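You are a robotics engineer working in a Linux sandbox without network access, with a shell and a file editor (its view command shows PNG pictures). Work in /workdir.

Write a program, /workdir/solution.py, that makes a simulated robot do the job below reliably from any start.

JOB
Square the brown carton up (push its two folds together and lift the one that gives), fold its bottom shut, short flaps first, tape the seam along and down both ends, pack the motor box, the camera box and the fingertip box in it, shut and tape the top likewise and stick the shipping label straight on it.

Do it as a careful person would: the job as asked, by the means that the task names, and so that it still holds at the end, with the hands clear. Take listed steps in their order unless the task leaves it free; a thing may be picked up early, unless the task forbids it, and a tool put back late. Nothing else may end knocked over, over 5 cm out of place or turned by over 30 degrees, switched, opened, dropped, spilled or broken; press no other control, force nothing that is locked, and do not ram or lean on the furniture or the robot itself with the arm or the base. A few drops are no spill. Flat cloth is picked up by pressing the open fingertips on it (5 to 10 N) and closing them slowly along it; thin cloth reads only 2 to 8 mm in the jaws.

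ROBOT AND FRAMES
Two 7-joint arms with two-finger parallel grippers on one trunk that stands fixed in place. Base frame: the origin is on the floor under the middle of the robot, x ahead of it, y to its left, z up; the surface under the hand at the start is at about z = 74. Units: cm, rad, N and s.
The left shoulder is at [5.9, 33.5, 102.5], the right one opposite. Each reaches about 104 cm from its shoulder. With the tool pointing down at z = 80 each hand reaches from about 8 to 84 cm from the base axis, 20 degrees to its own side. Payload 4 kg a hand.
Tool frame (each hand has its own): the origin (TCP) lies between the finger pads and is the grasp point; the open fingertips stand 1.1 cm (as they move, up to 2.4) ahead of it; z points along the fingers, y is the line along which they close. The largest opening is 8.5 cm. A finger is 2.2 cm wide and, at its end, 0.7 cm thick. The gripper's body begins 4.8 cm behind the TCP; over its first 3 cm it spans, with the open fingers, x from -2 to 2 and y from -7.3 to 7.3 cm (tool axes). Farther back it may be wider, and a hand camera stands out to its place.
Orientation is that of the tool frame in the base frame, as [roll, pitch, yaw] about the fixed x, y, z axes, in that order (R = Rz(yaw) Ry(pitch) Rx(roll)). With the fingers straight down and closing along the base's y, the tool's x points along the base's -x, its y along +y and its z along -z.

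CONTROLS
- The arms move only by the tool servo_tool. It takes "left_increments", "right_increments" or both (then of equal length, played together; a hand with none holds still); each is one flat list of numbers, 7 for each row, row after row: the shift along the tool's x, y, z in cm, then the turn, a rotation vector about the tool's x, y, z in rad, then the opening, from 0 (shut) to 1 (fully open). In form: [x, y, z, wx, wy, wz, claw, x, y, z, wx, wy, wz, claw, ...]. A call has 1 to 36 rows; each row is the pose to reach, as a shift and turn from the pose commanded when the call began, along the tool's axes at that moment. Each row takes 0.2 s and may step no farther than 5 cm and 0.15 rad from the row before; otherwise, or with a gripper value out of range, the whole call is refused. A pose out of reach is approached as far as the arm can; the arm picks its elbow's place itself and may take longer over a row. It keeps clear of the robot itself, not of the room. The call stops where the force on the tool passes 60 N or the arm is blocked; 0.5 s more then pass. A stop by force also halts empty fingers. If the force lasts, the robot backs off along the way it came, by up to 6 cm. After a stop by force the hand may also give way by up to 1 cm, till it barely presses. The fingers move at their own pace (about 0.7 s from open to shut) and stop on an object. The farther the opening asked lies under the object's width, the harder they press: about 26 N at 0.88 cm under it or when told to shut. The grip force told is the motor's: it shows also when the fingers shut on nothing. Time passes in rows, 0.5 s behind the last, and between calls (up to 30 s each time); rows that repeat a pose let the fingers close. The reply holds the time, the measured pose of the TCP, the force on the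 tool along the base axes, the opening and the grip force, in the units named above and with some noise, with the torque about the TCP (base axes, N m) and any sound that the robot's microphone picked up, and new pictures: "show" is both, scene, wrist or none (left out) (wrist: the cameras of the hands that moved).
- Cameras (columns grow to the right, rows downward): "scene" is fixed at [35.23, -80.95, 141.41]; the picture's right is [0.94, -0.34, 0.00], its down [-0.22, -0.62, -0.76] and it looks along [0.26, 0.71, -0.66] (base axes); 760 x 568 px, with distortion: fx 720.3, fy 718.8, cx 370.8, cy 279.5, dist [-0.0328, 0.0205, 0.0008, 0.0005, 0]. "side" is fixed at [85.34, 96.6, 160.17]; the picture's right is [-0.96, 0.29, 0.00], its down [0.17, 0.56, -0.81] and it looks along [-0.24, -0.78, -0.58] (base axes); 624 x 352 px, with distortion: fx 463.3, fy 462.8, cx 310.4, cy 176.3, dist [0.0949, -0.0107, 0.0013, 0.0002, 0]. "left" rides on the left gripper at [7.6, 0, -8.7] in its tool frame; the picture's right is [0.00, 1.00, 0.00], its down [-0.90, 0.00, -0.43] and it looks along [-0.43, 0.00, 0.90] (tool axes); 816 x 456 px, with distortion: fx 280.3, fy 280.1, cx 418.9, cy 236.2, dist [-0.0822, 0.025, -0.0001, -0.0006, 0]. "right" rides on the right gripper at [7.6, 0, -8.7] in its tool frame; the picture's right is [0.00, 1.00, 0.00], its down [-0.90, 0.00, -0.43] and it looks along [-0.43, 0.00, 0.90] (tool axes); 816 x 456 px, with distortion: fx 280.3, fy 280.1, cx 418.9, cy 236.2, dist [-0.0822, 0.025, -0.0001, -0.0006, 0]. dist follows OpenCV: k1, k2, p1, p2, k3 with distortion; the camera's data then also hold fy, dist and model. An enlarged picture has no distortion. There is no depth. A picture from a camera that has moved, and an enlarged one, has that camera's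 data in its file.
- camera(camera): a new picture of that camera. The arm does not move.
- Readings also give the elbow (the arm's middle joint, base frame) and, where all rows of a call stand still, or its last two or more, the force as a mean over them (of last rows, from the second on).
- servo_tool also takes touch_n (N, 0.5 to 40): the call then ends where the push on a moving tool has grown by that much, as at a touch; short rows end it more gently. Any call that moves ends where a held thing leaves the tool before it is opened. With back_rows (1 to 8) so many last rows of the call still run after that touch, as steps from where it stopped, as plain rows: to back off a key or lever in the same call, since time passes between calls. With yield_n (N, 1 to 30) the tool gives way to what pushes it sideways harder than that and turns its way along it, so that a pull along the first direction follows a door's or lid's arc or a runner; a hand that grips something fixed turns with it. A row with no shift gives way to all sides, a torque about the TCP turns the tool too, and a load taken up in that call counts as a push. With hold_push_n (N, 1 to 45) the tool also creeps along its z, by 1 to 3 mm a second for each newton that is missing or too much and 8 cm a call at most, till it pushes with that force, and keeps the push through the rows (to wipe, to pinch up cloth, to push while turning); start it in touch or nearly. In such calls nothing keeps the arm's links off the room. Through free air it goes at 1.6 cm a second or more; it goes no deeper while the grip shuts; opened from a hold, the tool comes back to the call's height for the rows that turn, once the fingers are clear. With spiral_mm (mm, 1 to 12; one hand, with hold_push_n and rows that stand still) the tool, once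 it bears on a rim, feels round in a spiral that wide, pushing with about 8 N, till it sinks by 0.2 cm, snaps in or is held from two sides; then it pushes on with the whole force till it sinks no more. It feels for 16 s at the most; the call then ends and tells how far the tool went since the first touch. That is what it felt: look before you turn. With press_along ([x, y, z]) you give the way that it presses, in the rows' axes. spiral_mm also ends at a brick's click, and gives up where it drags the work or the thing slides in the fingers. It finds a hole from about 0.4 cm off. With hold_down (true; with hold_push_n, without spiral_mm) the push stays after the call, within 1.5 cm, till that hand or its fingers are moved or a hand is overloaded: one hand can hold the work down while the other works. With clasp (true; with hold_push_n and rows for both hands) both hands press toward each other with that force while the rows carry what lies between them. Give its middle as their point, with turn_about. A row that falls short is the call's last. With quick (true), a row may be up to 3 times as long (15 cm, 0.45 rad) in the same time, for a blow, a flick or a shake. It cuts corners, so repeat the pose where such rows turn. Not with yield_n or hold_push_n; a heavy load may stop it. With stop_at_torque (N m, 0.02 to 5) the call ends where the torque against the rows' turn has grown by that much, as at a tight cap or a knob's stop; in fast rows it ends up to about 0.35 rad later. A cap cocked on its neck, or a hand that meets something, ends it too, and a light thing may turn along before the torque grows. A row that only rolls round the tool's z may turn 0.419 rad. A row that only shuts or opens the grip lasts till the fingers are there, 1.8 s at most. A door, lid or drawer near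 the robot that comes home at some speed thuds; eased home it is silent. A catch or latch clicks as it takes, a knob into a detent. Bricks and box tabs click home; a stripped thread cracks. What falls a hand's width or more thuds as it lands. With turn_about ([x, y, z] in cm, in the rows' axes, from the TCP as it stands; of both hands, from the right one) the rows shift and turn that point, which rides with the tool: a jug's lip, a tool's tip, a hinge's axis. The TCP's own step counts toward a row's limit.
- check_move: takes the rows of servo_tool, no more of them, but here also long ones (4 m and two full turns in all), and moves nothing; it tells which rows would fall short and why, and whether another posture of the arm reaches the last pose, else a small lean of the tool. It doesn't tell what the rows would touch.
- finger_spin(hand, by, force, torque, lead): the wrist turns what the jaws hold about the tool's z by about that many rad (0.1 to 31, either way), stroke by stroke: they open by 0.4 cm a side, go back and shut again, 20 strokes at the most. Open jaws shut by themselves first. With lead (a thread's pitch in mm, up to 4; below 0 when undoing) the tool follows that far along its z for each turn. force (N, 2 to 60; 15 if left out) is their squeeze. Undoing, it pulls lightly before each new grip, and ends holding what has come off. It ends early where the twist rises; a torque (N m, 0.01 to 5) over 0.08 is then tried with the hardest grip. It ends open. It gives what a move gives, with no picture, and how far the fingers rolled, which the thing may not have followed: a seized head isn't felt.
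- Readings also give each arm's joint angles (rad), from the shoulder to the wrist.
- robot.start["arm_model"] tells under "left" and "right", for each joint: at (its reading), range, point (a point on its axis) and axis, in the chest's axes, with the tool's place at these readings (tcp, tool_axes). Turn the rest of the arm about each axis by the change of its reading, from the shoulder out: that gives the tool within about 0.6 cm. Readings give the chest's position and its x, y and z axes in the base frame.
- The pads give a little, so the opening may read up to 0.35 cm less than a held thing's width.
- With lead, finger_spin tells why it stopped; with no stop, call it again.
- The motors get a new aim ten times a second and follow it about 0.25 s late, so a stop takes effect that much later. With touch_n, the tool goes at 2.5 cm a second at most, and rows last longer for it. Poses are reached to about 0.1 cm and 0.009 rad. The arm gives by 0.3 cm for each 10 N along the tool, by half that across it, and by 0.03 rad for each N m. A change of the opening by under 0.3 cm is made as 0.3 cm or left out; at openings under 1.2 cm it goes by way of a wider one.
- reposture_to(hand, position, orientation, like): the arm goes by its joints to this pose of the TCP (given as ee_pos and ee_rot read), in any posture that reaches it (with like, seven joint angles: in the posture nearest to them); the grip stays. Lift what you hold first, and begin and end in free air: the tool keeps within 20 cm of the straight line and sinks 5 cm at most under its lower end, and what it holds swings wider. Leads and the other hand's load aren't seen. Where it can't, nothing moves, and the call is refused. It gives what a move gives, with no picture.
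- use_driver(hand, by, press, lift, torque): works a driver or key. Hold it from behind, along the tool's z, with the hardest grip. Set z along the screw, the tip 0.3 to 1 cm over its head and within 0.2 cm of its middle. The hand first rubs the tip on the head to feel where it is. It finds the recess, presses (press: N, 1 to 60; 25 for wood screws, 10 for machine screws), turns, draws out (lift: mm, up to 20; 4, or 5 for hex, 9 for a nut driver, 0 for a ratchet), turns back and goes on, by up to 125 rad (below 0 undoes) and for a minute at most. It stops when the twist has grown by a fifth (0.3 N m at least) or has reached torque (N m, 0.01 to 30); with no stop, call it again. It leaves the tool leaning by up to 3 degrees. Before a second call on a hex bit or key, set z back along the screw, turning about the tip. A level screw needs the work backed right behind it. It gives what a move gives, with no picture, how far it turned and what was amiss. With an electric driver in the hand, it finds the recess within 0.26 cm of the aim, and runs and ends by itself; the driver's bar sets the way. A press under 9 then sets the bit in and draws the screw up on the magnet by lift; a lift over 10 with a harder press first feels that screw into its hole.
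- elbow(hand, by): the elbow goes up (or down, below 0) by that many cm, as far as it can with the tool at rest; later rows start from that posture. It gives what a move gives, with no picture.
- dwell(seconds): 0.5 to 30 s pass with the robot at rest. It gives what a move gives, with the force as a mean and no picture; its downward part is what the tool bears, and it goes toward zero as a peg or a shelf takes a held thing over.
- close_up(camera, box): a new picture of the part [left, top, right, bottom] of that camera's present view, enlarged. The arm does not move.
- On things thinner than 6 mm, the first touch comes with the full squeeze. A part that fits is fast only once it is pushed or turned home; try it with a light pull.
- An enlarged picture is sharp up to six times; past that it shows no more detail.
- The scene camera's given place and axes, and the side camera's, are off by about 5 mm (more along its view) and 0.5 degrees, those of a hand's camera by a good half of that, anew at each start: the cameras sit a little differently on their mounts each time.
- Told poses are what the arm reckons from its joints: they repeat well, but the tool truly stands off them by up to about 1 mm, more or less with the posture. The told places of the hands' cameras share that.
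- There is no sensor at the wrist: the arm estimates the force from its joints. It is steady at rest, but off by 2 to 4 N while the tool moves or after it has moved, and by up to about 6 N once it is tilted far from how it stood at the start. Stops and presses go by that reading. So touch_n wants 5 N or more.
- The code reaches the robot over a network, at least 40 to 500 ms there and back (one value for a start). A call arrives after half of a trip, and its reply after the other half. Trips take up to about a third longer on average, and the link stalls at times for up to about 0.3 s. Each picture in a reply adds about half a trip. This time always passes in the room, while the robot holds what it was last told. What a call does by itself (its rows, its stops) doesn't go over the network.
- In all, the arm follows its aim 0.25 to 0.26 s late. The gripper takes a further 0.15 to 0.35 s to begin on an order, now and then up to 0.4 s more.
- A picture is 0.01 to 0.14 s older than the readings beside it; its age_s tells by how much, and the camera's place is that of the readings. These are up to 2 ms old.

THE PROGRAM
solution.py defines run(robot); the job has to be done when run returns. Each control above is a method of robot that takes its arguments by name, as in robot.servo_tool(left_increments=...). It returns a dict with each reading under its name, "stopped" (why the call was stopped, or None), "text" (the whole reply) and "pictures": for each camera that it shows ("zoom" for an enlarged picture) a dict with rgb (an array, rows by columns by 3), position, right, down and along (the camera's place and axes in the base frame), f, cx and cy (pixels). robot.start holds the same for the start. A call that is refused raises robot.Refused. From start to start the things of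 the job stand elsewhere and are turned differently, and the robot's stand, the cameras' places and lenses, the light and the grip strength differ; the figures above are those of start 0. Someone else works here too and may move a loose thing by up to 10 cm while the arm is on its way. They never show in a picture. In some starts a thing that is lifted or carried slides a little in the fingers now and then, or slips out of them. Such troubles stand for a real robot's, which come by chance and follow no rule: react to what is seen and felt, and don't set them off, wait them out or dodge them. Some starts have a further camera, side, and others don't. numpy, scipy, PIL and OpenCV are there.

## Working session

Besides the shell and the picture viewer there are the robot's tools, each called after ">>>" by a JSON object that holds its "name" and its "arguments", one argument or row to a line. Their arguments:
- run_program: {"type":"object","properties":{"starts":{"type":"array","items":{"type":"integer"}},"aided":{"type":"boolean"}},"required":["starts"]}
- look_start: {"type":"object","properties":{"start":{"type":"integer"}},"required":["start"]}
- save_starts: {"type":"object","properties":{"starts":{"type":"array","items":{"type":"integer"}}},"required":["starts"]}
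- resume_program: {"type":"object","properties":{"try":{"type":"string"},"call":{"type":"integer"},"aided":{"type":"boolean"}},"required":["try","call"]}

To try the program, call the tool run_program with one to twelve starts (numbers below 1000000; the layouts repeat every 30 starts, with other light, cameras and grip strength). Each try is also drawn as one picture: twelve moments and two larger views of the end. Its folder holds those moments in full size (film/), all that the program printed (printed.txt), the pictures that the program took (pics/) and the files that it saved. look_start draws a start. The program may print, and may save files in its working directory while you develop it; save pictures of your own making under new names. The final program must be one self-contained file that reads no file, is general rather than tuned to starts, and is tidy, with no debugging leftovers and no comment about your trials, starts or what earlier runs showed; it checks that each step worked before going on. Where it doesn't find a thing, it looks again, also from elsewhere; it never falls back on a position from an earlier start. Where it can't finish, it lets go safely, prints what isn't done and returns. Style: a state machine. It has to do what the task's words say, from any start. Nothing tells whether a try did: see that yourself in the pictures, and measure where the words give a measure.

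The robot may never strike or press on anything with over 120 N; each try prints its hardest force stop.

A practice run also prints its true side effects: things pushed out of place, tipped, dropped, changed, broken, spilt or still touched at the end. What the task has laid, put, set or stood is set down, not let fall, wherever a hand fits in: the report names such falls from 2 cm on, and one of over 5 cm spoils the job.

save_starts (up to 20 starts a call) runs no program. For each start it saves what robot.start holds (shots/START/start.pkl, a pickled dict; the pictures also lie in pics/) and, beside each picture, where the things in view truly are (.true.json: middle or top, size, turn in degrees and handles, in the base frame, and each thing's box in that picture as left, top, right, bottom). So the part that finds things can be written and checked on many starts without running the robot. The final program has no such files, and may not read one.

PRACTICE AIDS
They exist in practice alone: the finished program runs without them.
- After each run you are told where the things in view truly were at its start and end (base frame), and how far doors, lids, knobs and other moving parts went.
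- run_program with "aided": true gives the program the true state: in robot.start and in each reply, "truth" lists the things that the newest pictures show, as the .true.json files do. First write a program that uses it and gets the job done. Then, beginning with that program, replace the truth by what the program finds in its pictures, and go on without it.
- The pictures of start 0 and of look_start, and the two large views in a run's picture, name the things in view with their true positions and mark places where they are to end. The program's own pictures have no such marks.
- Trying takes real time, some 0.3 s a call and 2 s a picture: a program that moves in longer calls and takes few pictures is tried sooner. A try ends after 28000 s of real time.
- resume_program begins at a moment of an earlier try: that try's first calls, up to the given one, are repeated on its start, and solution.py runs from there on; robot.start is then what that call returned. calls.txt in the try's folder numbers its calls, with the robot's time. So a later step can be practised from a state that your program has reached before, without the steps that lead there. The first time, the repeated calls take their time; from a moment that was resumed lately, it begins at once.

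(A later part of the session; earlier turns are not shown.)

```bash
cd /workdir && cat parts/e_paths.py
```

```text
# ------------------------------------------------------------------------------------------------- paths

CAMERA = np.array([7.6, 0, -8.7])
Grip = namedtuple("Grip", "along high lean")
GUN_GRIP = Grip(-5.8, 0.5, 45.0)
GUN_BALLS = np.array([(ROLL[0] + 2.7 * cos(a), ROLL[1] + 2.7 * sin(a), 0, 2.9) for a in range(0, 360, 60)]
                     + [(*ROLLER[:2], z, 1.4) for z in (-1.4, 1.4)] + [(11, -2.5, 0, 2.6)] + [(x, -1.75, 0, 1.6) for x in (-14, -11)])
# The roller's way, for a shut carton: along u, above the top, and the gun's slope. It is pressed in by about 1 cm.
TAPE_START = [(-18, 5, 80), (-14, -7, 86), (-11.4, -7, 86), (-11.4, -1, 82), (-11.4, 0, 80), (-11.1, 0.5, 78), (-10.5, 0.7, 75), (-3, 0.7, 62)]
TAPE_MIDDLE = [(10, 0.7, 42)]
TAPE_END = [(11.6, 0.9, 42), (12.6, 0.7, 42), (12.7, -0.2, 42), (11.7, -1, 42), (11.7, -7, 42)]
TAPE_CUT = [(12, -7, 47), (12, -7, 66), (15, -7, 66), (16, 8, 66)]
# How the left hand holds the carton meanwhile: ahead of the gun, beside it, and behind it.
TAPE_HOLDS = {"ahead": dict(spots=[(7, 0)], turns=[0], leans=[35, 45, 55], cameras=[-1, 1], opening=1.0, depth=1.3),
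              "beside": dict(spots=[(5, 7.2), (0, 7.2), (-4, 7.2)], turns=[15, 30, 50], leans=[50, 63], cameras=[-1], opening=0.0, depth=1.1),
              "behind": dict(spots=[(-7, 0), (-3, 0), (-5, 2.5), (-1, 3.5)], turns=[0, 20, 40], leans=[30, 18, 45], cameras=[-1, 1], opening=1.0, depth=1.4)}
# Where each box goes: along u, and the choices along v.
SLOTS = {"motor box": (3.3, (4.0,)), "camera box": (3.3, (-4.3,)), "fingertip box": (-3.3, (-2.0, 0.0, 2.0))}
CARTON_FLOOR = 0.8


def above(pose, height):
    return shifted(pose, Z * height)


def edge_at(point, R, towards, opening=0.0, short=0.0):
    """Like tips_at, for that edge of the fingertips which faces a direction."""
    return shifted(tips_at(point, R, opening, short), -R[:, 0] * 1.1 * np.sign(R[:, 0] @ towards))


def sights(target, azimuth, elevation, distance, rolls=(0, 90, 180, 270)):
    """Options for a hand whose camera looks at a point from about that direction."""
    options = []
    for aside, higher, roll in product((-25, 0, 25), (-10, 0, 12), rolls):
        out, up = yawed(azimuth + aside) @ X, elevation + higher
        back = out * cos(up) + Z * sin(up)
        R = aimed(-back, Z * cos(up) - out * sin(up)) @ rot(Z, roll) @ rot(Y, 12)
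        options.append((abs(aside) / 40 + abs(higher) / 25, [Pose(target + back * distance - R @ CAMERA, R, 0.5)]))
    return options


def resting_on(point, R, opening=0.0):
    """The pose that puts the lowest edge of the fingertips at the level of a point, above it."""
    return above(tips_at(point, R, opening), 1.1 * abs(R[2, 0]) + 0.7 * abs(R[2, 1]))


def on_bench(point, height):
    return np.array([point[0], point[1], TABLE + height])


def drag_options(hand, shoulder, start, goal):
    """A fingertip presses on the flat carton and goes along with it."""
    options = []
    for (u, v), lean, roll in product(((13, 0), (13, -7), (8, -7)), (5, 22, 40), (0, 90, 180, 270)):
        points = [on_bench(carton.at(SIDE[hand] * u, v), 0.55) for carton in (start, goal)]
        R = leaning(unit((shoulder - points[0]) * [1, 1, 0]), lean) @ rot(Z, roll)
        first, last = (resting_on(point, yawed(turn) @ R) for point, turn in zip(points, (0, goal.yaw - start.yaw)))
        options.append((lean / 30 + (13 - u - v) / 12, [above(first, 12), above(first, 1.5), first, last, above(last, 12)]))
    return options


def opening_options(hand, carton, shift):
    """The left fingertip stops the left fold while the right one pushes the right fold in and lifts it.

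    Both hands go `shift` to the right with the open carton.
    """
    stages = [(2, 0), (3, 1.4), (6, 1.4), (15, 1.3), (30, 0.7), (45, 0.5), (60, 0.5), (75, 0.5), (92, 0.5), (70, 0.3), (50, 0.3), (32, -0.3), (24, -1.2)]
    u, options = carton.u, []
    slides = [-u * shift * share for share in (0, 0, 0, 0, 0, 0.3, 0.7, 1, 1, 1, 1, 1, 1)]

    def left_fold(skew, press, v, camera, tilt):
        lean = np.interp(skew, [15, 60], [6, 30 if camera > 0 else 45])
        R = rot(u, np.interp(skew, [15, 45], [0, -tilt])) @ leaning(u, lean, camera)
        return edge_at(on_bench(carton.at(20.1 - press, v), 0.2 + 2.2 * (sin(lean) - sin(6)) + 0.7 * abs(R[2, 1])), R, -u)

    def right_fold(skew, press, v):
        hinge, push = on_bench(carton.at(-1.9, v), 0.65), 0.45 * skew
        point = hinge + u * (press * cos(push) - 18.2 * cos(skew)) + Z * (18.2 * sin(skew) - 0.6 * press * sin(push))
        return edge_at(point, leaning(u, np.interp(skew, [2, 90], [6, 35]), -1), u, short=1.0)

    for v, camera, tilt in product((0, -2, 2, -3.6, 3.6), *(((1, -1), (0, 22)) if hand == "left" else ((-1,), (0,)))):
        if hand == "left":
            outside, path = left_fold(0, -1.5, v, camera, 0), [left_fold(*stage, v, camera, tilt) for stage in stages]
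        else:
            outside, path = edge_at(on_bench(carton.at(-21.6, v), 0.3), leaning(u, 6, -1), u), [right_fold(*stage, v) for stage in stages]
        path = [shifted(pose, slide) for pose, slide in zip(path, slides)]
        options.append((abs(v) / 4 + tilt / 40, [above(outside, 14), above(outside, 1.8), outside, *path, above(path[-1], 14)]))
    return options


def behind_right_wall(carton, skew, v, lean, camera):
    """The right fingertip hooked behind the upper edge of the lying carton's right wall, with the walls at that angle."""
    def up_the_wall(angle):
        return Z * sin(angle) - carton.u * cos(angle)

    edge = on_bench(carton.at(HALF_V * cos(carton.skew) - HALF_U, v), 0.25) + up_the_wall(skew) * 18.5 + up_the_wall(skew - 90) * BOARD / 2
    return edge_at(edge - up_the_wall(max(skew, 90 - lean)) * 2.6, leaning(carton.u, -lean, camera), carton.u)


def overbend_options(hand, carton):
    """The left fingertip pins the lowest bottom flap while the right one folds the walls far past square."""
    options = []
    if hand == "right":
        for v, lean, camera in product((0, -2.5), (20, 10), (-1, 1)):
            path = [behind_right_wall(carton, skew, v, lean, camera) for skew in (*np.linspace(carton.skew, 137.5, 8), 110, 78)]
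            clear = shifted(path[0], -carton.u * 2.6)
            options.append((abs(v) / 4 + (20 - lean) / 10, [above(clear, 10), clear, clear, *path, *[above(path[-1], 10)] * 2]))
        return options
    for u, turn, lean in product((-2, 2), (20, 0, 35, -15), (44, 52, 60)):
        out = yawed(-turn) @ -carton.v
        pin = resting_on(on_bench(carton.at(9.1 * cos(carton.skew) + u, -13.4), BOARD - 0.95), leaning(out, lean))
        ready, away = shifted(pin, out * 2.5 + Z * 2.8), shifted(pin, out * 7 + Z * 14)
        options.append((abs(turn - 20) / 40 + (u + 2) / 8 + (lean - 44) / 16, [away, ready, *[pin] * 11, ready, away]))
    return options


def carry_stages(start, goal):
    return [start._replace(**dict(zip(("x", "y", "yaw", "roll"), values))) for values in np.linspace(start[:4], goal[:4], 7)]


def carry_options(hand, start, goal):
    """Two fingertips on each end wall lift the carton, roll it and set it down."""
    roll, options = goal.roll - start.roll, []
    frames = [(carton.centre, yawed(carton.yaw), carton.roll - start.roll) for carton in carry_stages(start, goal)]
    for lean, (splay, camera) in product((-85, -70, -55, -40, -25), ((35, 1), (45, 1), (56, 1), (50, -1), (60, -1))):
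        def clasp(stage, half, lift):
            centre, R, rolled = frames[stage]
            out, back = R[:, 1] * SIDE[hand], R @ rot(Y, lean + rolled + (max(-roll, 0) if roll else 45)) @ Z
            tool = aimed(-back * cos(splay) - out * sin(splay), out * camera)
            return edge_at(centre + out * half + Z * lift, tool, -out, 0.5)

        options.append((0, [clasp(0, 14.5, 13), clasp(0, 14, 0), clasp(0, 10.7, 0), *(clasp(stage, 10.7, 2) for stage in range(7)),
                            clasp(6, 10.7, 0.7), clasp(6, 10.7, -0.2), clasp(6, 14, 0), clasp(6, 14.5, 13)]))
    return options


def on_flap(hinge, out, angle, radius, R, short):
    """A fingertip on the outside of a flap that stands at that angle from upright."""
    return tips_at(hinge + (Z * cos(angle) - out * sin(angle)) * radius + (out * cos(angle) + Z * sin(angle)) * 1.35, R, short=short)


def short_flap_options(hand, carton, angle):
    """A fingertip folds a short flap that far in, so that its crease takes a set."""
    out, options = carton.u * SIDE[hand], []
    hinge, angles = carton.at(up=5.3) + out * 11, [-20, *np.linspace(0, angle, 9), *np.linspace(angle, 50, 5)[1:]]
    for tilt in (0, 10):
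        path = [on_flap(hinge, out, a, 6.5, rot(carton.u, -tilt) @ leaning(out, np.interp(a, [0, 90, 120, 140, 160], [45, 20, 15, 7, 0])), 0.8) for a in angles]
        options.append((tilt / 10, [above(path[0], 10), *path, above(path[-1], 12)]))
    return options


def long_flap_options(hand, carton, u, angle, cameras=(1,)):
    """A fingertip folds a long flap down and lets it rise again: the left hand the near one, the right hand the far one."""
    out, options = -carton.v * SIDE[hand], []
    hinge = carton.at(u * SIDE[hand], up=5.1) + out * 9.2
    angles = [-20, 0, 15, 30, 50, 70, angle, 70, 35]
    for lean, tilt, camera in product((0, 12, -12), (14, 26), cameras):
        R = rot(carton.v, -tilt * SIDE[hand]) @ leaning(out, lean + (30 if hand == "left" else 0), camera)
        path = [on_flap(hinge, out, a, np.interp(a, [-20, 0, 15, 30, 90], [7.6, 7.8, 7.3, 6.8, 5.5]), R, 1.0) for a in angles]
        options.append((abs(lean) / 20 + tilt / 25, [above(path[0], 9), *path, above(path[-1], 9)]))
    return options


def short_flap_hold(carton):
    """The open right hand presses both short flaps down, on the far half of the opening."""
    down = tips_at(carton.at(v=4, up=SHORT_HINGE + 0.55), aimed(-Z, -carton.v), 1.0)
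    return [above(down, 13), above(down, 4), down]


def hold_options(carton, spots, turns, leans, cameras, opening, depth):
    """The left fingertips press on the shut flaps; the hand leans to the left, and by `turn` to the far side."""
    options = []
    for (u, v), turn, lean, camera in product(spots, turns, leans, cameras):
        down = resting_on(carton.at(u, v, SHUT_TOP - depth), leaning(yawed(-turn) @ carton.u, lean, camera), opening)
        options.append((abs(lean - leans[0]) / 20 + abs(v - spots[0][1]) / 3, [above(down, 6 + 7 * opening), above(down, depth + 1.2), down]))
    return options


def hand_on_gun(grip):
    """The right hand's place and orientation in the gun's own axes."""
    return np.array([grip.along, -1.75, grip.high]), leaning(-X, grip.lean, -1)


def holding_gun(origin, axes, grip, opening=0.0):
    p, R = hand_on_gun(grip)
    return Pose(origin + axes @ p, axes @ R, opening)


def gun_load(grip):
    p, R = hand_on_gun(grip)
    return np.c_[(GUN_BALLS[:, :3] - p) @ R, GUN_BALLS[:, 3]]


def taping(carton, way, grip):
    path = []
    for u, up, slope in way:
        x, y = -carton.u * cos(slope) - Z * sin(slope), Z * cos(slope) - carton.u * sin(slope)
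        axes = np.stack([x, y, np.cross(x, y)], 1)
        path.append(holding_gun(carton.at(u, up=SHUT_TOP + up) - axes @ ROLLER, axes, grip))
    return path


def holding_box(name, place, lean, offset, margin, raised=0.0):
    """A hand round a box, its camera along the box's x and leaning that way, `margin` wider open than the box."""
    _, width, height = BOXES[name]
    origin, R = frame_of(place, TABLE + raised + height - 0.3)
    return Pose(origin + R[:, 0] * offset, leaning(R[:, 0], lean), (width + margin) / STROKE)


def box_load(name, lean, offset):
    length, width, height = BOXES[name]
    centres = [(x - offset, 0, 0.3 - height / 2) for x in np.array([-1, 0, 1]) * (length / 2 - 1.5)]
    return np.c_[np.array(centres) @ leaning(X, lean), np.full(3, width / 2 + 0.5)]


def holding_label(edge, way, back, up, pitch, turn, camera, opening):
    """A hand whose flat jaws hold the label's near strip; the tips are `back` before and `up` above a point."""
    fingers = way * cos(pitch) - Z * sin(pitch)
    R = aimed(fingers, np.cross(Z, way) * camera) @ rot(Y, turn * camera)
    return Pose(edge - way * back + Z * up - R[:, 2] * finger_reach(0), R, opening)


def label_taking(place, turn, camera):
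    origin, R = frame_of(place, FEEDER_TOP + 0.15)
    return [holding_label(origin - R[:, 0] * (LABEL_LENGTH / 2 - 1.5), R[:, 0], back, up, pitch, turn, camera, opening)
            for back, up, pitch, opening in ((5, 9, 15, 0.3), (4, 1, 15, 0.3), (0, 0, 15, 0.3), (-0.3, 2, 25, 0), (1, 5, 25, 0), (6, 9, 25, 0), (7, 15, 25, 0))]


def label_laying(middle, way, turn, camera):
    return [holding_label(middle + way * LABEL_LENGTH / 2, way, back, up, pitch, turn, camera, opening)
            for back, up, pitch, opening in ((7.5, 14, 25, 0), (7.5, 6.7, 25, 0), (8.6, 4.5, 25, 0), (9.3, 2.8, 25, 0), (9.6, 1.8, 28, 0),
                                             (14, 2.2, 28, 0.25), (16, 12, 28, 0.25))]


def press_options(points, out):
    """A fingertip presses on some points in turn."""
    options = []
    for turn, lean, camera in product((0, 40, -40), (25, 12), (1, -1)):
        R = leaning(yawed(turn) @ out, lean, camera)
        downs = [resting_on(point - Z * 0.6, R) for point in points]
        path = [pose for down in downs for pose in (above(down, 1.8), down, above(down, 1.8))]
        options.append((abs(turn) / 80, [above(path[0], 9), *path, above(path[-1], 9)]))
    return options
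```

```bash
cd /workdir && sed -n 1,400p parts/f_job.py
```

```text
# --------------------------------------------------------------------------------------------------- job

# Where both arms reach all round the carton with ease.
HANDY = np.array([49.0, -18.0, 14.0])
SHIFTS = (0, 3, 6, 9)
STEPS = ["square the carton", "fold the bottom shut", "tape the bottom", *(f"pack the {name}" for name in BOXES),
         "shut the top", "tape the top", "stick the label on"]


def moved(first, second, period=360):
    """Whether two places differ by more than looking twice would explain."""
    return np.hypot(first.x - second.x, first.y - second.y) > 1.2 or abs(wrap(first.yaw - second.yaw, period)) > 8


def skewed(carton, skew):
    """The lying carton with its walls at another angle and its lowest wall where it is."""
    x, y, _ = carton.at(HALF_V * (cos(carton.skew) - cos(skew)))
    return carton._replace(x=x, y=y, skew=skew)


def opened_up(flat, shift):
    x, y, _ = flat.at(-shift)
    return skewed(flat._replace(x=x, y=y), 28)


class Job:
    """The state machine. Each state looks first, acts, and returns the next state; on Trouble it is tried again."""

    def __init__(self, robot):
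        self.rig = Rig(robot)
        self.mounts, self.gains = dict.fromkeys(HANDS, np.zeros(6)), dict.fromkeys(HANDS, np.ones(3))
        self.bench, self.carton, self.places, self.packed = None, None, {}, {}
        self.held, self.grip = {}, None
        self.visits, self.troubles, self.done = Counter(), Counter(), []

    def run(self, state="survey"):
        while state:
            try:
                self.visits[state] += 1
                if self.visits[state] > 16:
                    break
                state = getattr(self, state)()
            except (Trouble, self.rig.robot.Refused) as trouble:
                print(f"{state}: {trouble}")
                key = state, len(self.done)
                self.troubles[key] += 1
                self.back_off()
                if self.troubles[key] > 3:
                    break
        self.let_go()
        missing = [step for step in STEPS if step not in self.done]
        print("Not done: " + ", ".join(missing) + "." if missing else "The carton is packed, taped and labelled.")

    def finished(self, step):
        if step not in self.done:
            self.done.append(step)

    # Keeping clear

    def things(self, *but):
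        return [solid for name, place in self.places.items() if name not in but and name not in self.held.values()
                for solid in blocks_of(name, place)]

    def around(self, *but):
        """The blocks of everything but the carton and the things named."""
        return self.bench.blocks + self.things(*but)

    def everything(self, *but):
        return self.around(*but) + [self.carton.bounds()]

    def back_off(self):
        """Draws the hands back and up from wherever they were interrupted."""
        for hand in HANDS:
            self.rig.resync(hand)
            pose = self.rig.aim[hand]
            if pose.p[2] < 108:
                back = shifted(pose, -pose.R[:, 2] * 2)
                for _ in range(2):
                    if not self.rig.move({hand: [back, above(back, min(16, 109 - pose.p[2]))]}, cm=2):
                        break

    def let_go(self):
        """Puts down what is still held and takes both hands away from the work."""
        try:
            if self.held.get("right") == "gun":
                self.return_gun()
            for hand in HANDS if self.carton else ():
                self.rig.park(hand, self.everything())
        except (Trouble, self.rig.robot.Refused) as trouble:
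            print(f"clearing away: {trouble}")

    # Looking

    def snap(self, hand, load_hidden=True):
        picture = self.rig.note(self.rig.robot.camera(camera=hand))["pictures"][hand]
        view = View(picture, np.vstack([self.rig.balls(each, self.rig.load[each] if load_hidden else NO_LOAD) for each in HANDS]))
        view.calibrate(self.mounts[hand], self.gains[hand])
        return view

    def look(self, options, blocks=None):
        """Pictures from the best of the options given for one hand or both."""
        blocks = blocks or self.everything()
        if len(options) == 2:
            plans = self.rig.plan_both(options, blocks)
        else:
            plans = {hand: self.rig.plan(hand, choices, blocks, load=self.rig.load[hand]) for hand, choices in options.items()}
        self.rig.begin(plans, blocks, settle=False)
        return [self.snap(hand) for hand in options]

    def watch(self, *guesses, **steps):
        """Looks at the carton from both sides and measures its place and the angles named in `steps`."""
        for azimuth, elevation, distance in ((105, 52, 42), (135, 62, 48)):
            views = self.look({hand: sights(self.carton.centre, self.carton.yaw + SIDE[hand] * azimuth, elevation, distance)
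                               for hand in HANDS if hand not in self.held})
            match = Match(views, Carton.shape, self.things())
            fits = [match.fit(guess, {"x": 3, "y": 3, "yaw": 8, **steps}, 6) for guess in guesses or [self.carton]]
            carton = max(fits, key=lambda fit: match.tally(fit)[0] if -5 < fit.skew < 135 else -np.inf)
            if match.agreement(carton) > 0.88:
                self.carton = carton
                return views
        raise Trouble("the carton is not seen as it should be")

    def confirm(self, *hands):
        """A last look from where the hands stand ready: the carton must still be where it was measured."""
        match = Match([self.snap(hand) for hand in hands or HANDS], Carton.shape, self.things())
        carton = match.fit(self.carton, {"x": 2, "y": 2, "yaw": 6}, 3, hold=600)
        if moved(carton, self.carton):
            self.carton = carton
            raise Trouble("the carton has been moved")

    def look_for(self, name):
        """Finds a thing anew: from above its last place, then from farther off and other sides."""
        last = self.places[name]
        hand = "left" if last.y > self.carton.y else "right"
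        for azimuth, elevation, distance in ((160, 74, 32), (100, 65, 44), (200, 60, 44)):
            views = self.look({hand: sights(np.array([last.x, last.y, KINDS[name].level]), SIDE[hand] * azimuth, elevation, distance)})
            if self.see(name, views):
                return self.places[name]
        raise Trouble(f"the {name} is not seen")

    def see(self, name, views):
        """Updates a thing's place from pictures; False if they do not show it."""
        hiding = self.carton.blocks() if self.carton else []
        if name in BOXES:
            hiding += [solid for other in ("gun", "label") if other in self.places for solid in blocks_of(other, self.places[other])]
        place = find(name, views, hiding)
        if place:
            self.places[name] = place
            if name == "label":
                self.places["feeder"] = place
        return place is not None

    def look_round(self):
        """Brings the places of the loose things up to date; those not seen keep their last place."""
        for hand, names in (("left", [name for name in ("label", *BOXES) if name in self.places]), ("right", ["gun"])):
            middle = np.mean([(*self.places[name][:2], TABLE + 3) for name in names], 0)
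            views = self.look({hand: sights(middle, SIDE[hand] * 120, 72, 42)})
            for name in names:
                self.see(name, views)

    def survey(self):
        """Looks over the bench from several sides, finds how the cameras sit on their mounts, and finds the things."""
        rig, again = self.rig, self.visits["survey"] - 1
        unknown = [MAST, block((80, 0, 88), np.eye(3), (42, 200, 30)), block((45, 0, 80), np.eye(3), (60, 200, 14))]
        rig.play({hand: [opened(above(rig.aim[hand], max(0, 107 - rig.aim[hand].p[2])), 1.0)] for hand in HANDS})
        views = {hand: [self.snap(hand)] for hand in HANDS}
        for x, azimuth, elevation, roll in ((42, 180, 78, 180), (52, 170, 58, 180), (48, 90, 74, 0)):
            options = {hand: [option for option in sights(np.array([x, y + again * 5 * (-1) ** again, 76.0]), SIDE[hand] * azimuth, elevation, 47, (roll,))]
                       for hand, y in (("left", 10), ("right", -42))}
            for hand, view in zip(HANDS, self.look(options, unknown)):
                views[hand].append(view)
        self.mounts, self.gains = find_mounts(views), {hand: colour_gain(views[hand]) for hand in HANDS}
        for hand in HANDS:
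            for view in views[hand]:
                view.calibrate(self.mounts[hand], self.gains[hand])
        views = views["left"] + views["right"]
        self.bench, self.places = find_bench(views), {}
        unseen = [name for name in ("gun", "label", *BOXES) if not self.see(name, views)]
        roll = find_tape_roll(views)
        if roll:
            self.places["tape roll"] = roll
        carton = find_flat_carton(views, self.things())
        unseen += ["bench"] * (self.bench is None) + ["carton"] * (carton is None)
        if unseen:
            raise Trouble("not seen: " + ", ".join(unseen))
        self.carton = carton
        return "place_flat"

    # Squaring the carton

    def placings(self, carton, places, wanted, front=0.5):
        """The cost of standing a carton at places: too near other things, or over the bench's edge."""
        gap, nearest = carton.gaps(places, self.around())
        return crowding(gap, wanted) + 3 * np.maximum(self.bench.front + front - nearest, 0)

    def opening_costs(self, places):
        """Rough costs (places, SHIFTS) of opening the flat carton at places and sliding it right meanwhile."""
        flat, u = self.carton, np.c_[-sin(places[:, 2]), cos(places[:, 2]), np.zeros(len(places))]

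        def finger_gaps(reach, heights):
            balls = [[[*on_bench(place + along * reach + [aside, 0, 0], height), 1.3] for height in heights]
                     for aside in (-3, 0, 3) for place, along in zip(places, u)]
            return gap_to_blocks(np.array(balls), self.around()).reshape(3, -1).max(0)

        cost = self.placings(flat, places, 2) + crowding(finger_gaps(22.7, (1.5, 4)), 2) + crowding(finger_gaps(-22.7, (1.5, 4)), 2)
        totals = []
        for shift in SHIFTS:
            front = places + u * (9.1 - shift)
            totals.append(self.placings(flat._replace(skew=135), front + u * 6.5, 2.5) + self.placings(flat._replace(skew=22), front - u * 8.6, 2.5)
                          + crowding(finger_gaps(-21.5 - shift, (7.5,)), 2) + np.linalg.norm(front[:, :2] - HANDY[:2], axis=1) ** 2 / 100 + shift / 12)
        return (cost + np.abs(places[:, 2]) / 10)[:, None] + np.transpose(totals)

    def opening_plans(self, flat, shift):
        return self.rig.plan_both({hand: opening_options(hand, flat, shift) for hand in HANDS}, self.around(), tried=5)

    def best_opening(self, places, tries):
        """The best way to open and square the flat carton at one of some places: its cost, the carton there, and the shift."""
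        def cost_at(way):
            flat = self.carton._replace(x=way[0], y=way[1], yaw=way[2])
            return cost_of(lambda: self.opening_plans(flat, way[3]), lambda: self.squaring_plans(opened_up(flat, way[3])))

        ways = np.array([(*place, shift) for place in places for shift in SHIFTS])
        cost, row = best_place(ways, self.opening_costs(places).ravel(), cost_at, tries, 7)
        x, y, yaw, shift = ways[row or 0]
        return cost, self.carton._replace(x=x, y=y, yaw=yaw), shift

    def place_flat(self):
        """Drags the flat carton to where there is room to open it, unless it lies there."""
        if self.visits["place_flat"] > 1:
            self.watch()
        here = self.best_opening(np.array([self.carton[:3]]), 3)[0]
        if here < 7 + 2 * self.visits["place_flat"]:
            return "open_up"
        places = np.array(list(product(np.arange(self.bench.front + 15, self.bench.front + 23, 1.2), np.arange(-44, -12, 1.2), (-6, 0, 6))))
        cost, goal, _ = self.best_opening(places, 6)
        if min(here, cost) == np.inf:
            raise Trouble("there is no room to open the carton")
        if here < cost + 1.5 * self.visits["place_flat"]:
            return "open_up"
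        plans = self.rig.plan_both({hand: drag_options(hand, self.rig.arms[hand].shoulder, self.carton, goal) for hand in HANDS}, self.around())
        self.start(plans)
        self.play(plans, 1, 2)
        self.play(plans, 2, 3, cm=0.5, rest=1)
        self.play(plans, 3, 4, cm=1.2, rad=0.04)
        self.carton = goal
        self.play(plans, 4, 5)
        return "place_flat"

    def start(self, plans):
        """Brings the hands to the starts of their plans and makes sure of the carton."""
        self.rig.begin(plans, self.everything())
        self.confirm(*plans)

    def play(self, plans, first, end=None, **options):
        self.rig.play({hand: plan.path[first:end] for hand, plan in plans.items()}, **options)

    def open_up(self):
        """Pushes the two folds together and lifts the right one, which gives."""
        if self.visits["open_up"] > 1:
            self.watch(self.carton._replace(skew=FLAT), self.carton._replace(skew=25), skew=8)
            if self.carton.skew > 16:
                return "square"
            self.carton = self.carton._replace(skew=max(self.carton.skew, FLAT))
        cost, _, shift = self.best_opening(np.array([self.carton[:3]]), 3)
        if cost == np.inf:
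            return "place_flat"
        plans = self.opening_plans(self.carton, shift)
        self.start(plans)
        self.play(plans, 1, 2, cm=3)
        self.play(plans, 2, 7, cm=0.5, rad=0.05)
        self.play(plans, 7, 12, cm=1.2, rad=0.06, rest=5)
        self.play(plans, 12, 16, cm=1.2, rad=0.06)
        self.carton = opened_up(self.carton, shift)
        self.play(plans, 16)
        return "square"

    def squaring_plans(self, carton):
        swept = [solid for skew in np.linspace(carton.skew, 135, 4) for solid in skewed(carton, skew).blocks()[5:8]]
        return self.rig.pair({"left": self.rig.rate("left", overbend_options("left", carton), self.around() + swept, tried=12),
                              "right": self.rig.rate("right", overbend_options("right", carton), self.around())})

    def square(self):
        """Folds the walls far past square and holds them there, since they spring back, until they rest square."""
        self.watch(*(skewed(self.carton, skew) for skew in (30, 60, 90)), skew=12)
        if self.carton.skew < 16:
            return "open_up"
        if self.carton.skew > 86:
            self.finished("square the carton")
            return "turn"
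        plans = self.squaring_plans(self.carton)
        self.start(plans)
        self.play(plans, 1, 2, cm=2.5)
        self.play(plans, 2, 3, cm=0.6, rest=1)
        self.play(plans, 3, 11, cm=1.2)
        self.rig.wait(5)
        self.play(plans, 11, 13, cm=1.5)
        self.carton = skewed(self.carton, 90)
        self.play(plans, 13, cm=3)
        return "square"

    # Turning it over

    def station(self, roll, *works):
        """The best place for the carton in that attitude; works make the plans for what is to be done with it there."""
        carton = self.carton._replace(roll=roll)
        places = np.array(list(product(np.arange(38, 60, 2.0), np.arange(-38, -6, 2.0), (0, 8, 16))))
        rough = self.placings(carton, places, 8, 2.5) + (((places - HANDY) / [10, 12, 16]) ** 2).sum(1)

        def cost_at(place):
            goal = carton._replace(**Place(*place)._asdict())
            swept = max(self.placings(stage, [stage[:3]], 2, -9)[0] for stage in carry_stages(self.carton, goal)[1:-1])
            return swept + cost_of(*(partial(work, goal) for work in (*works, partial(self.carry_plans, self.carton))))

        cost, row = best_place(places, rough, cost_at, 8, 3.5 + 3.5 * len(works))
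        if row is None:
            raise Trouble("there is no place to work on the carton")
        return carton._replace(**Place(*places[row])._asdict())

    def carry_plans(self, start, goal):
        return self.rig.plan_both({hand: carry_options(hand, start, goal) for hand in HANDS}, self.around(), tried=10)

    def carry(self, goal):
        plans = self.carry_plans(self.carton, goal)
        self.start(plans)
        self.play(plans, 1, 2)
        self.play(plans, 2, 3, cm=0.7, rest=2)
        self.carton = goal
        self.play(plans, 3, 11, cm=1.5, rad=0.08)
        self.play(plans, 11, 12, cm=0.3)
        self.rig.release({hand: plan.path[12:13] for hand, plan in plans.items()}, cm=0.7)
        self.play(plans, 13)

    def turn(self):
        """Rolls the carton by quarter turns till the end to be worked on is up."""
        wanted = -90 if self.carton.sealed else 90
        if self.visits["turn"] > 1:
            self.watch(*(self.carton._replace(roll=self.carton.roll + turn) for turn in (0, 90, -90) if abs(self.carton.roll + turn) <= 90))
        if self.carton.roll == wanted:
            return "pack" if self.carton.sealed else "fold_short"
        roll = self.carton.roll + np.sign(wanted) * 90
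        works = {90: (self.taping_plans, self.bottom_plans, self.short_plans), 0: (),
                 -90: (self.taping_plans, self.top_plans, self.packing_plans, self.short_plans)}
        self.make_room(lambda carton: self.carry_plans(carton, carton._replace(roll=roll)))
        self.carry(self.station(roll, *works[roll]))
        return "turn"

    def make_room(self, *works):
        """Moves the carton to a better place if the arms can hardly do some works on it where it stands."""
        if cost_of(*(partial(work, self.carton) for work in works)) > 14 * len(works) + 4 * self.visits["make_room"]:
            self.visits["make_room"] += 1
            self.carry(self.station(self.carton.roll, *works))
            self.watch()

    # Folding the flaps

    def short_plans(self, carton):
        return self.rig.plan_both({hand: short_flap_options(hand, carton, 120 if carton.sealed else 163) for hand in HANDS}, self.around())

    def fold_short(self):
        """Folds both short flaps at once, so that the carton stays put; the bottom's so far that they stay in."""
        sealed = self.carton.sealed
        self.watch(short=15)
        if self.carton.short > (52 if sealed else 88):
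            return "fold_top" if sealed else "fold_bottom"
        self.make_room(self.short_plans)
        plans = self.short_plans(self.carton)
        self.start(plans)
        self.play(plans, 1, 2)
        self.play(plans, 2, 11, cm=1.3)
        self.rig.wait(3)
        self.carton = self.carton._replace(short=61 if sealed else 95)
        self.play(plans, 11, cm=2.5)
        return "fold_short"

    def flaps_folded(self):
        self.watch(near=15, far=15)
        return min(self.carton.near, self.carton.far) > 38

    def bottom_plans(self, carton):
        return self.rig.plan_both({hand: long_flap_options(hand, carton, 1.5, 96) for hand in HANDS}, self.around())

    def fold_bottom(self):
        """Folds both long flaps at once over the short ones."""
        if self.visits["fold_bottom"] > 1 and self.flaps_folded():
            self.finished("fold the bottom shut")
            return "fetch_gun"
        self.make_room(self.bottom_plans)
        plans = self.bottom_plans(self.carton)
        self.start(plans)
        self.play(plans, 1, 2)
        self.play(plans, 2, 8, cm=1.3)
        self.rig.wait(2)
        self.carton = self.carton._replace(near=50, far=50)
        self.play(plans, 8, cm=2.5)
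        return "fold_bottom"

    def top_plans(self, carton):
        """Plans for the left hand at the near flap, the right one on the short flaps, and the right one at the far flap."""
```

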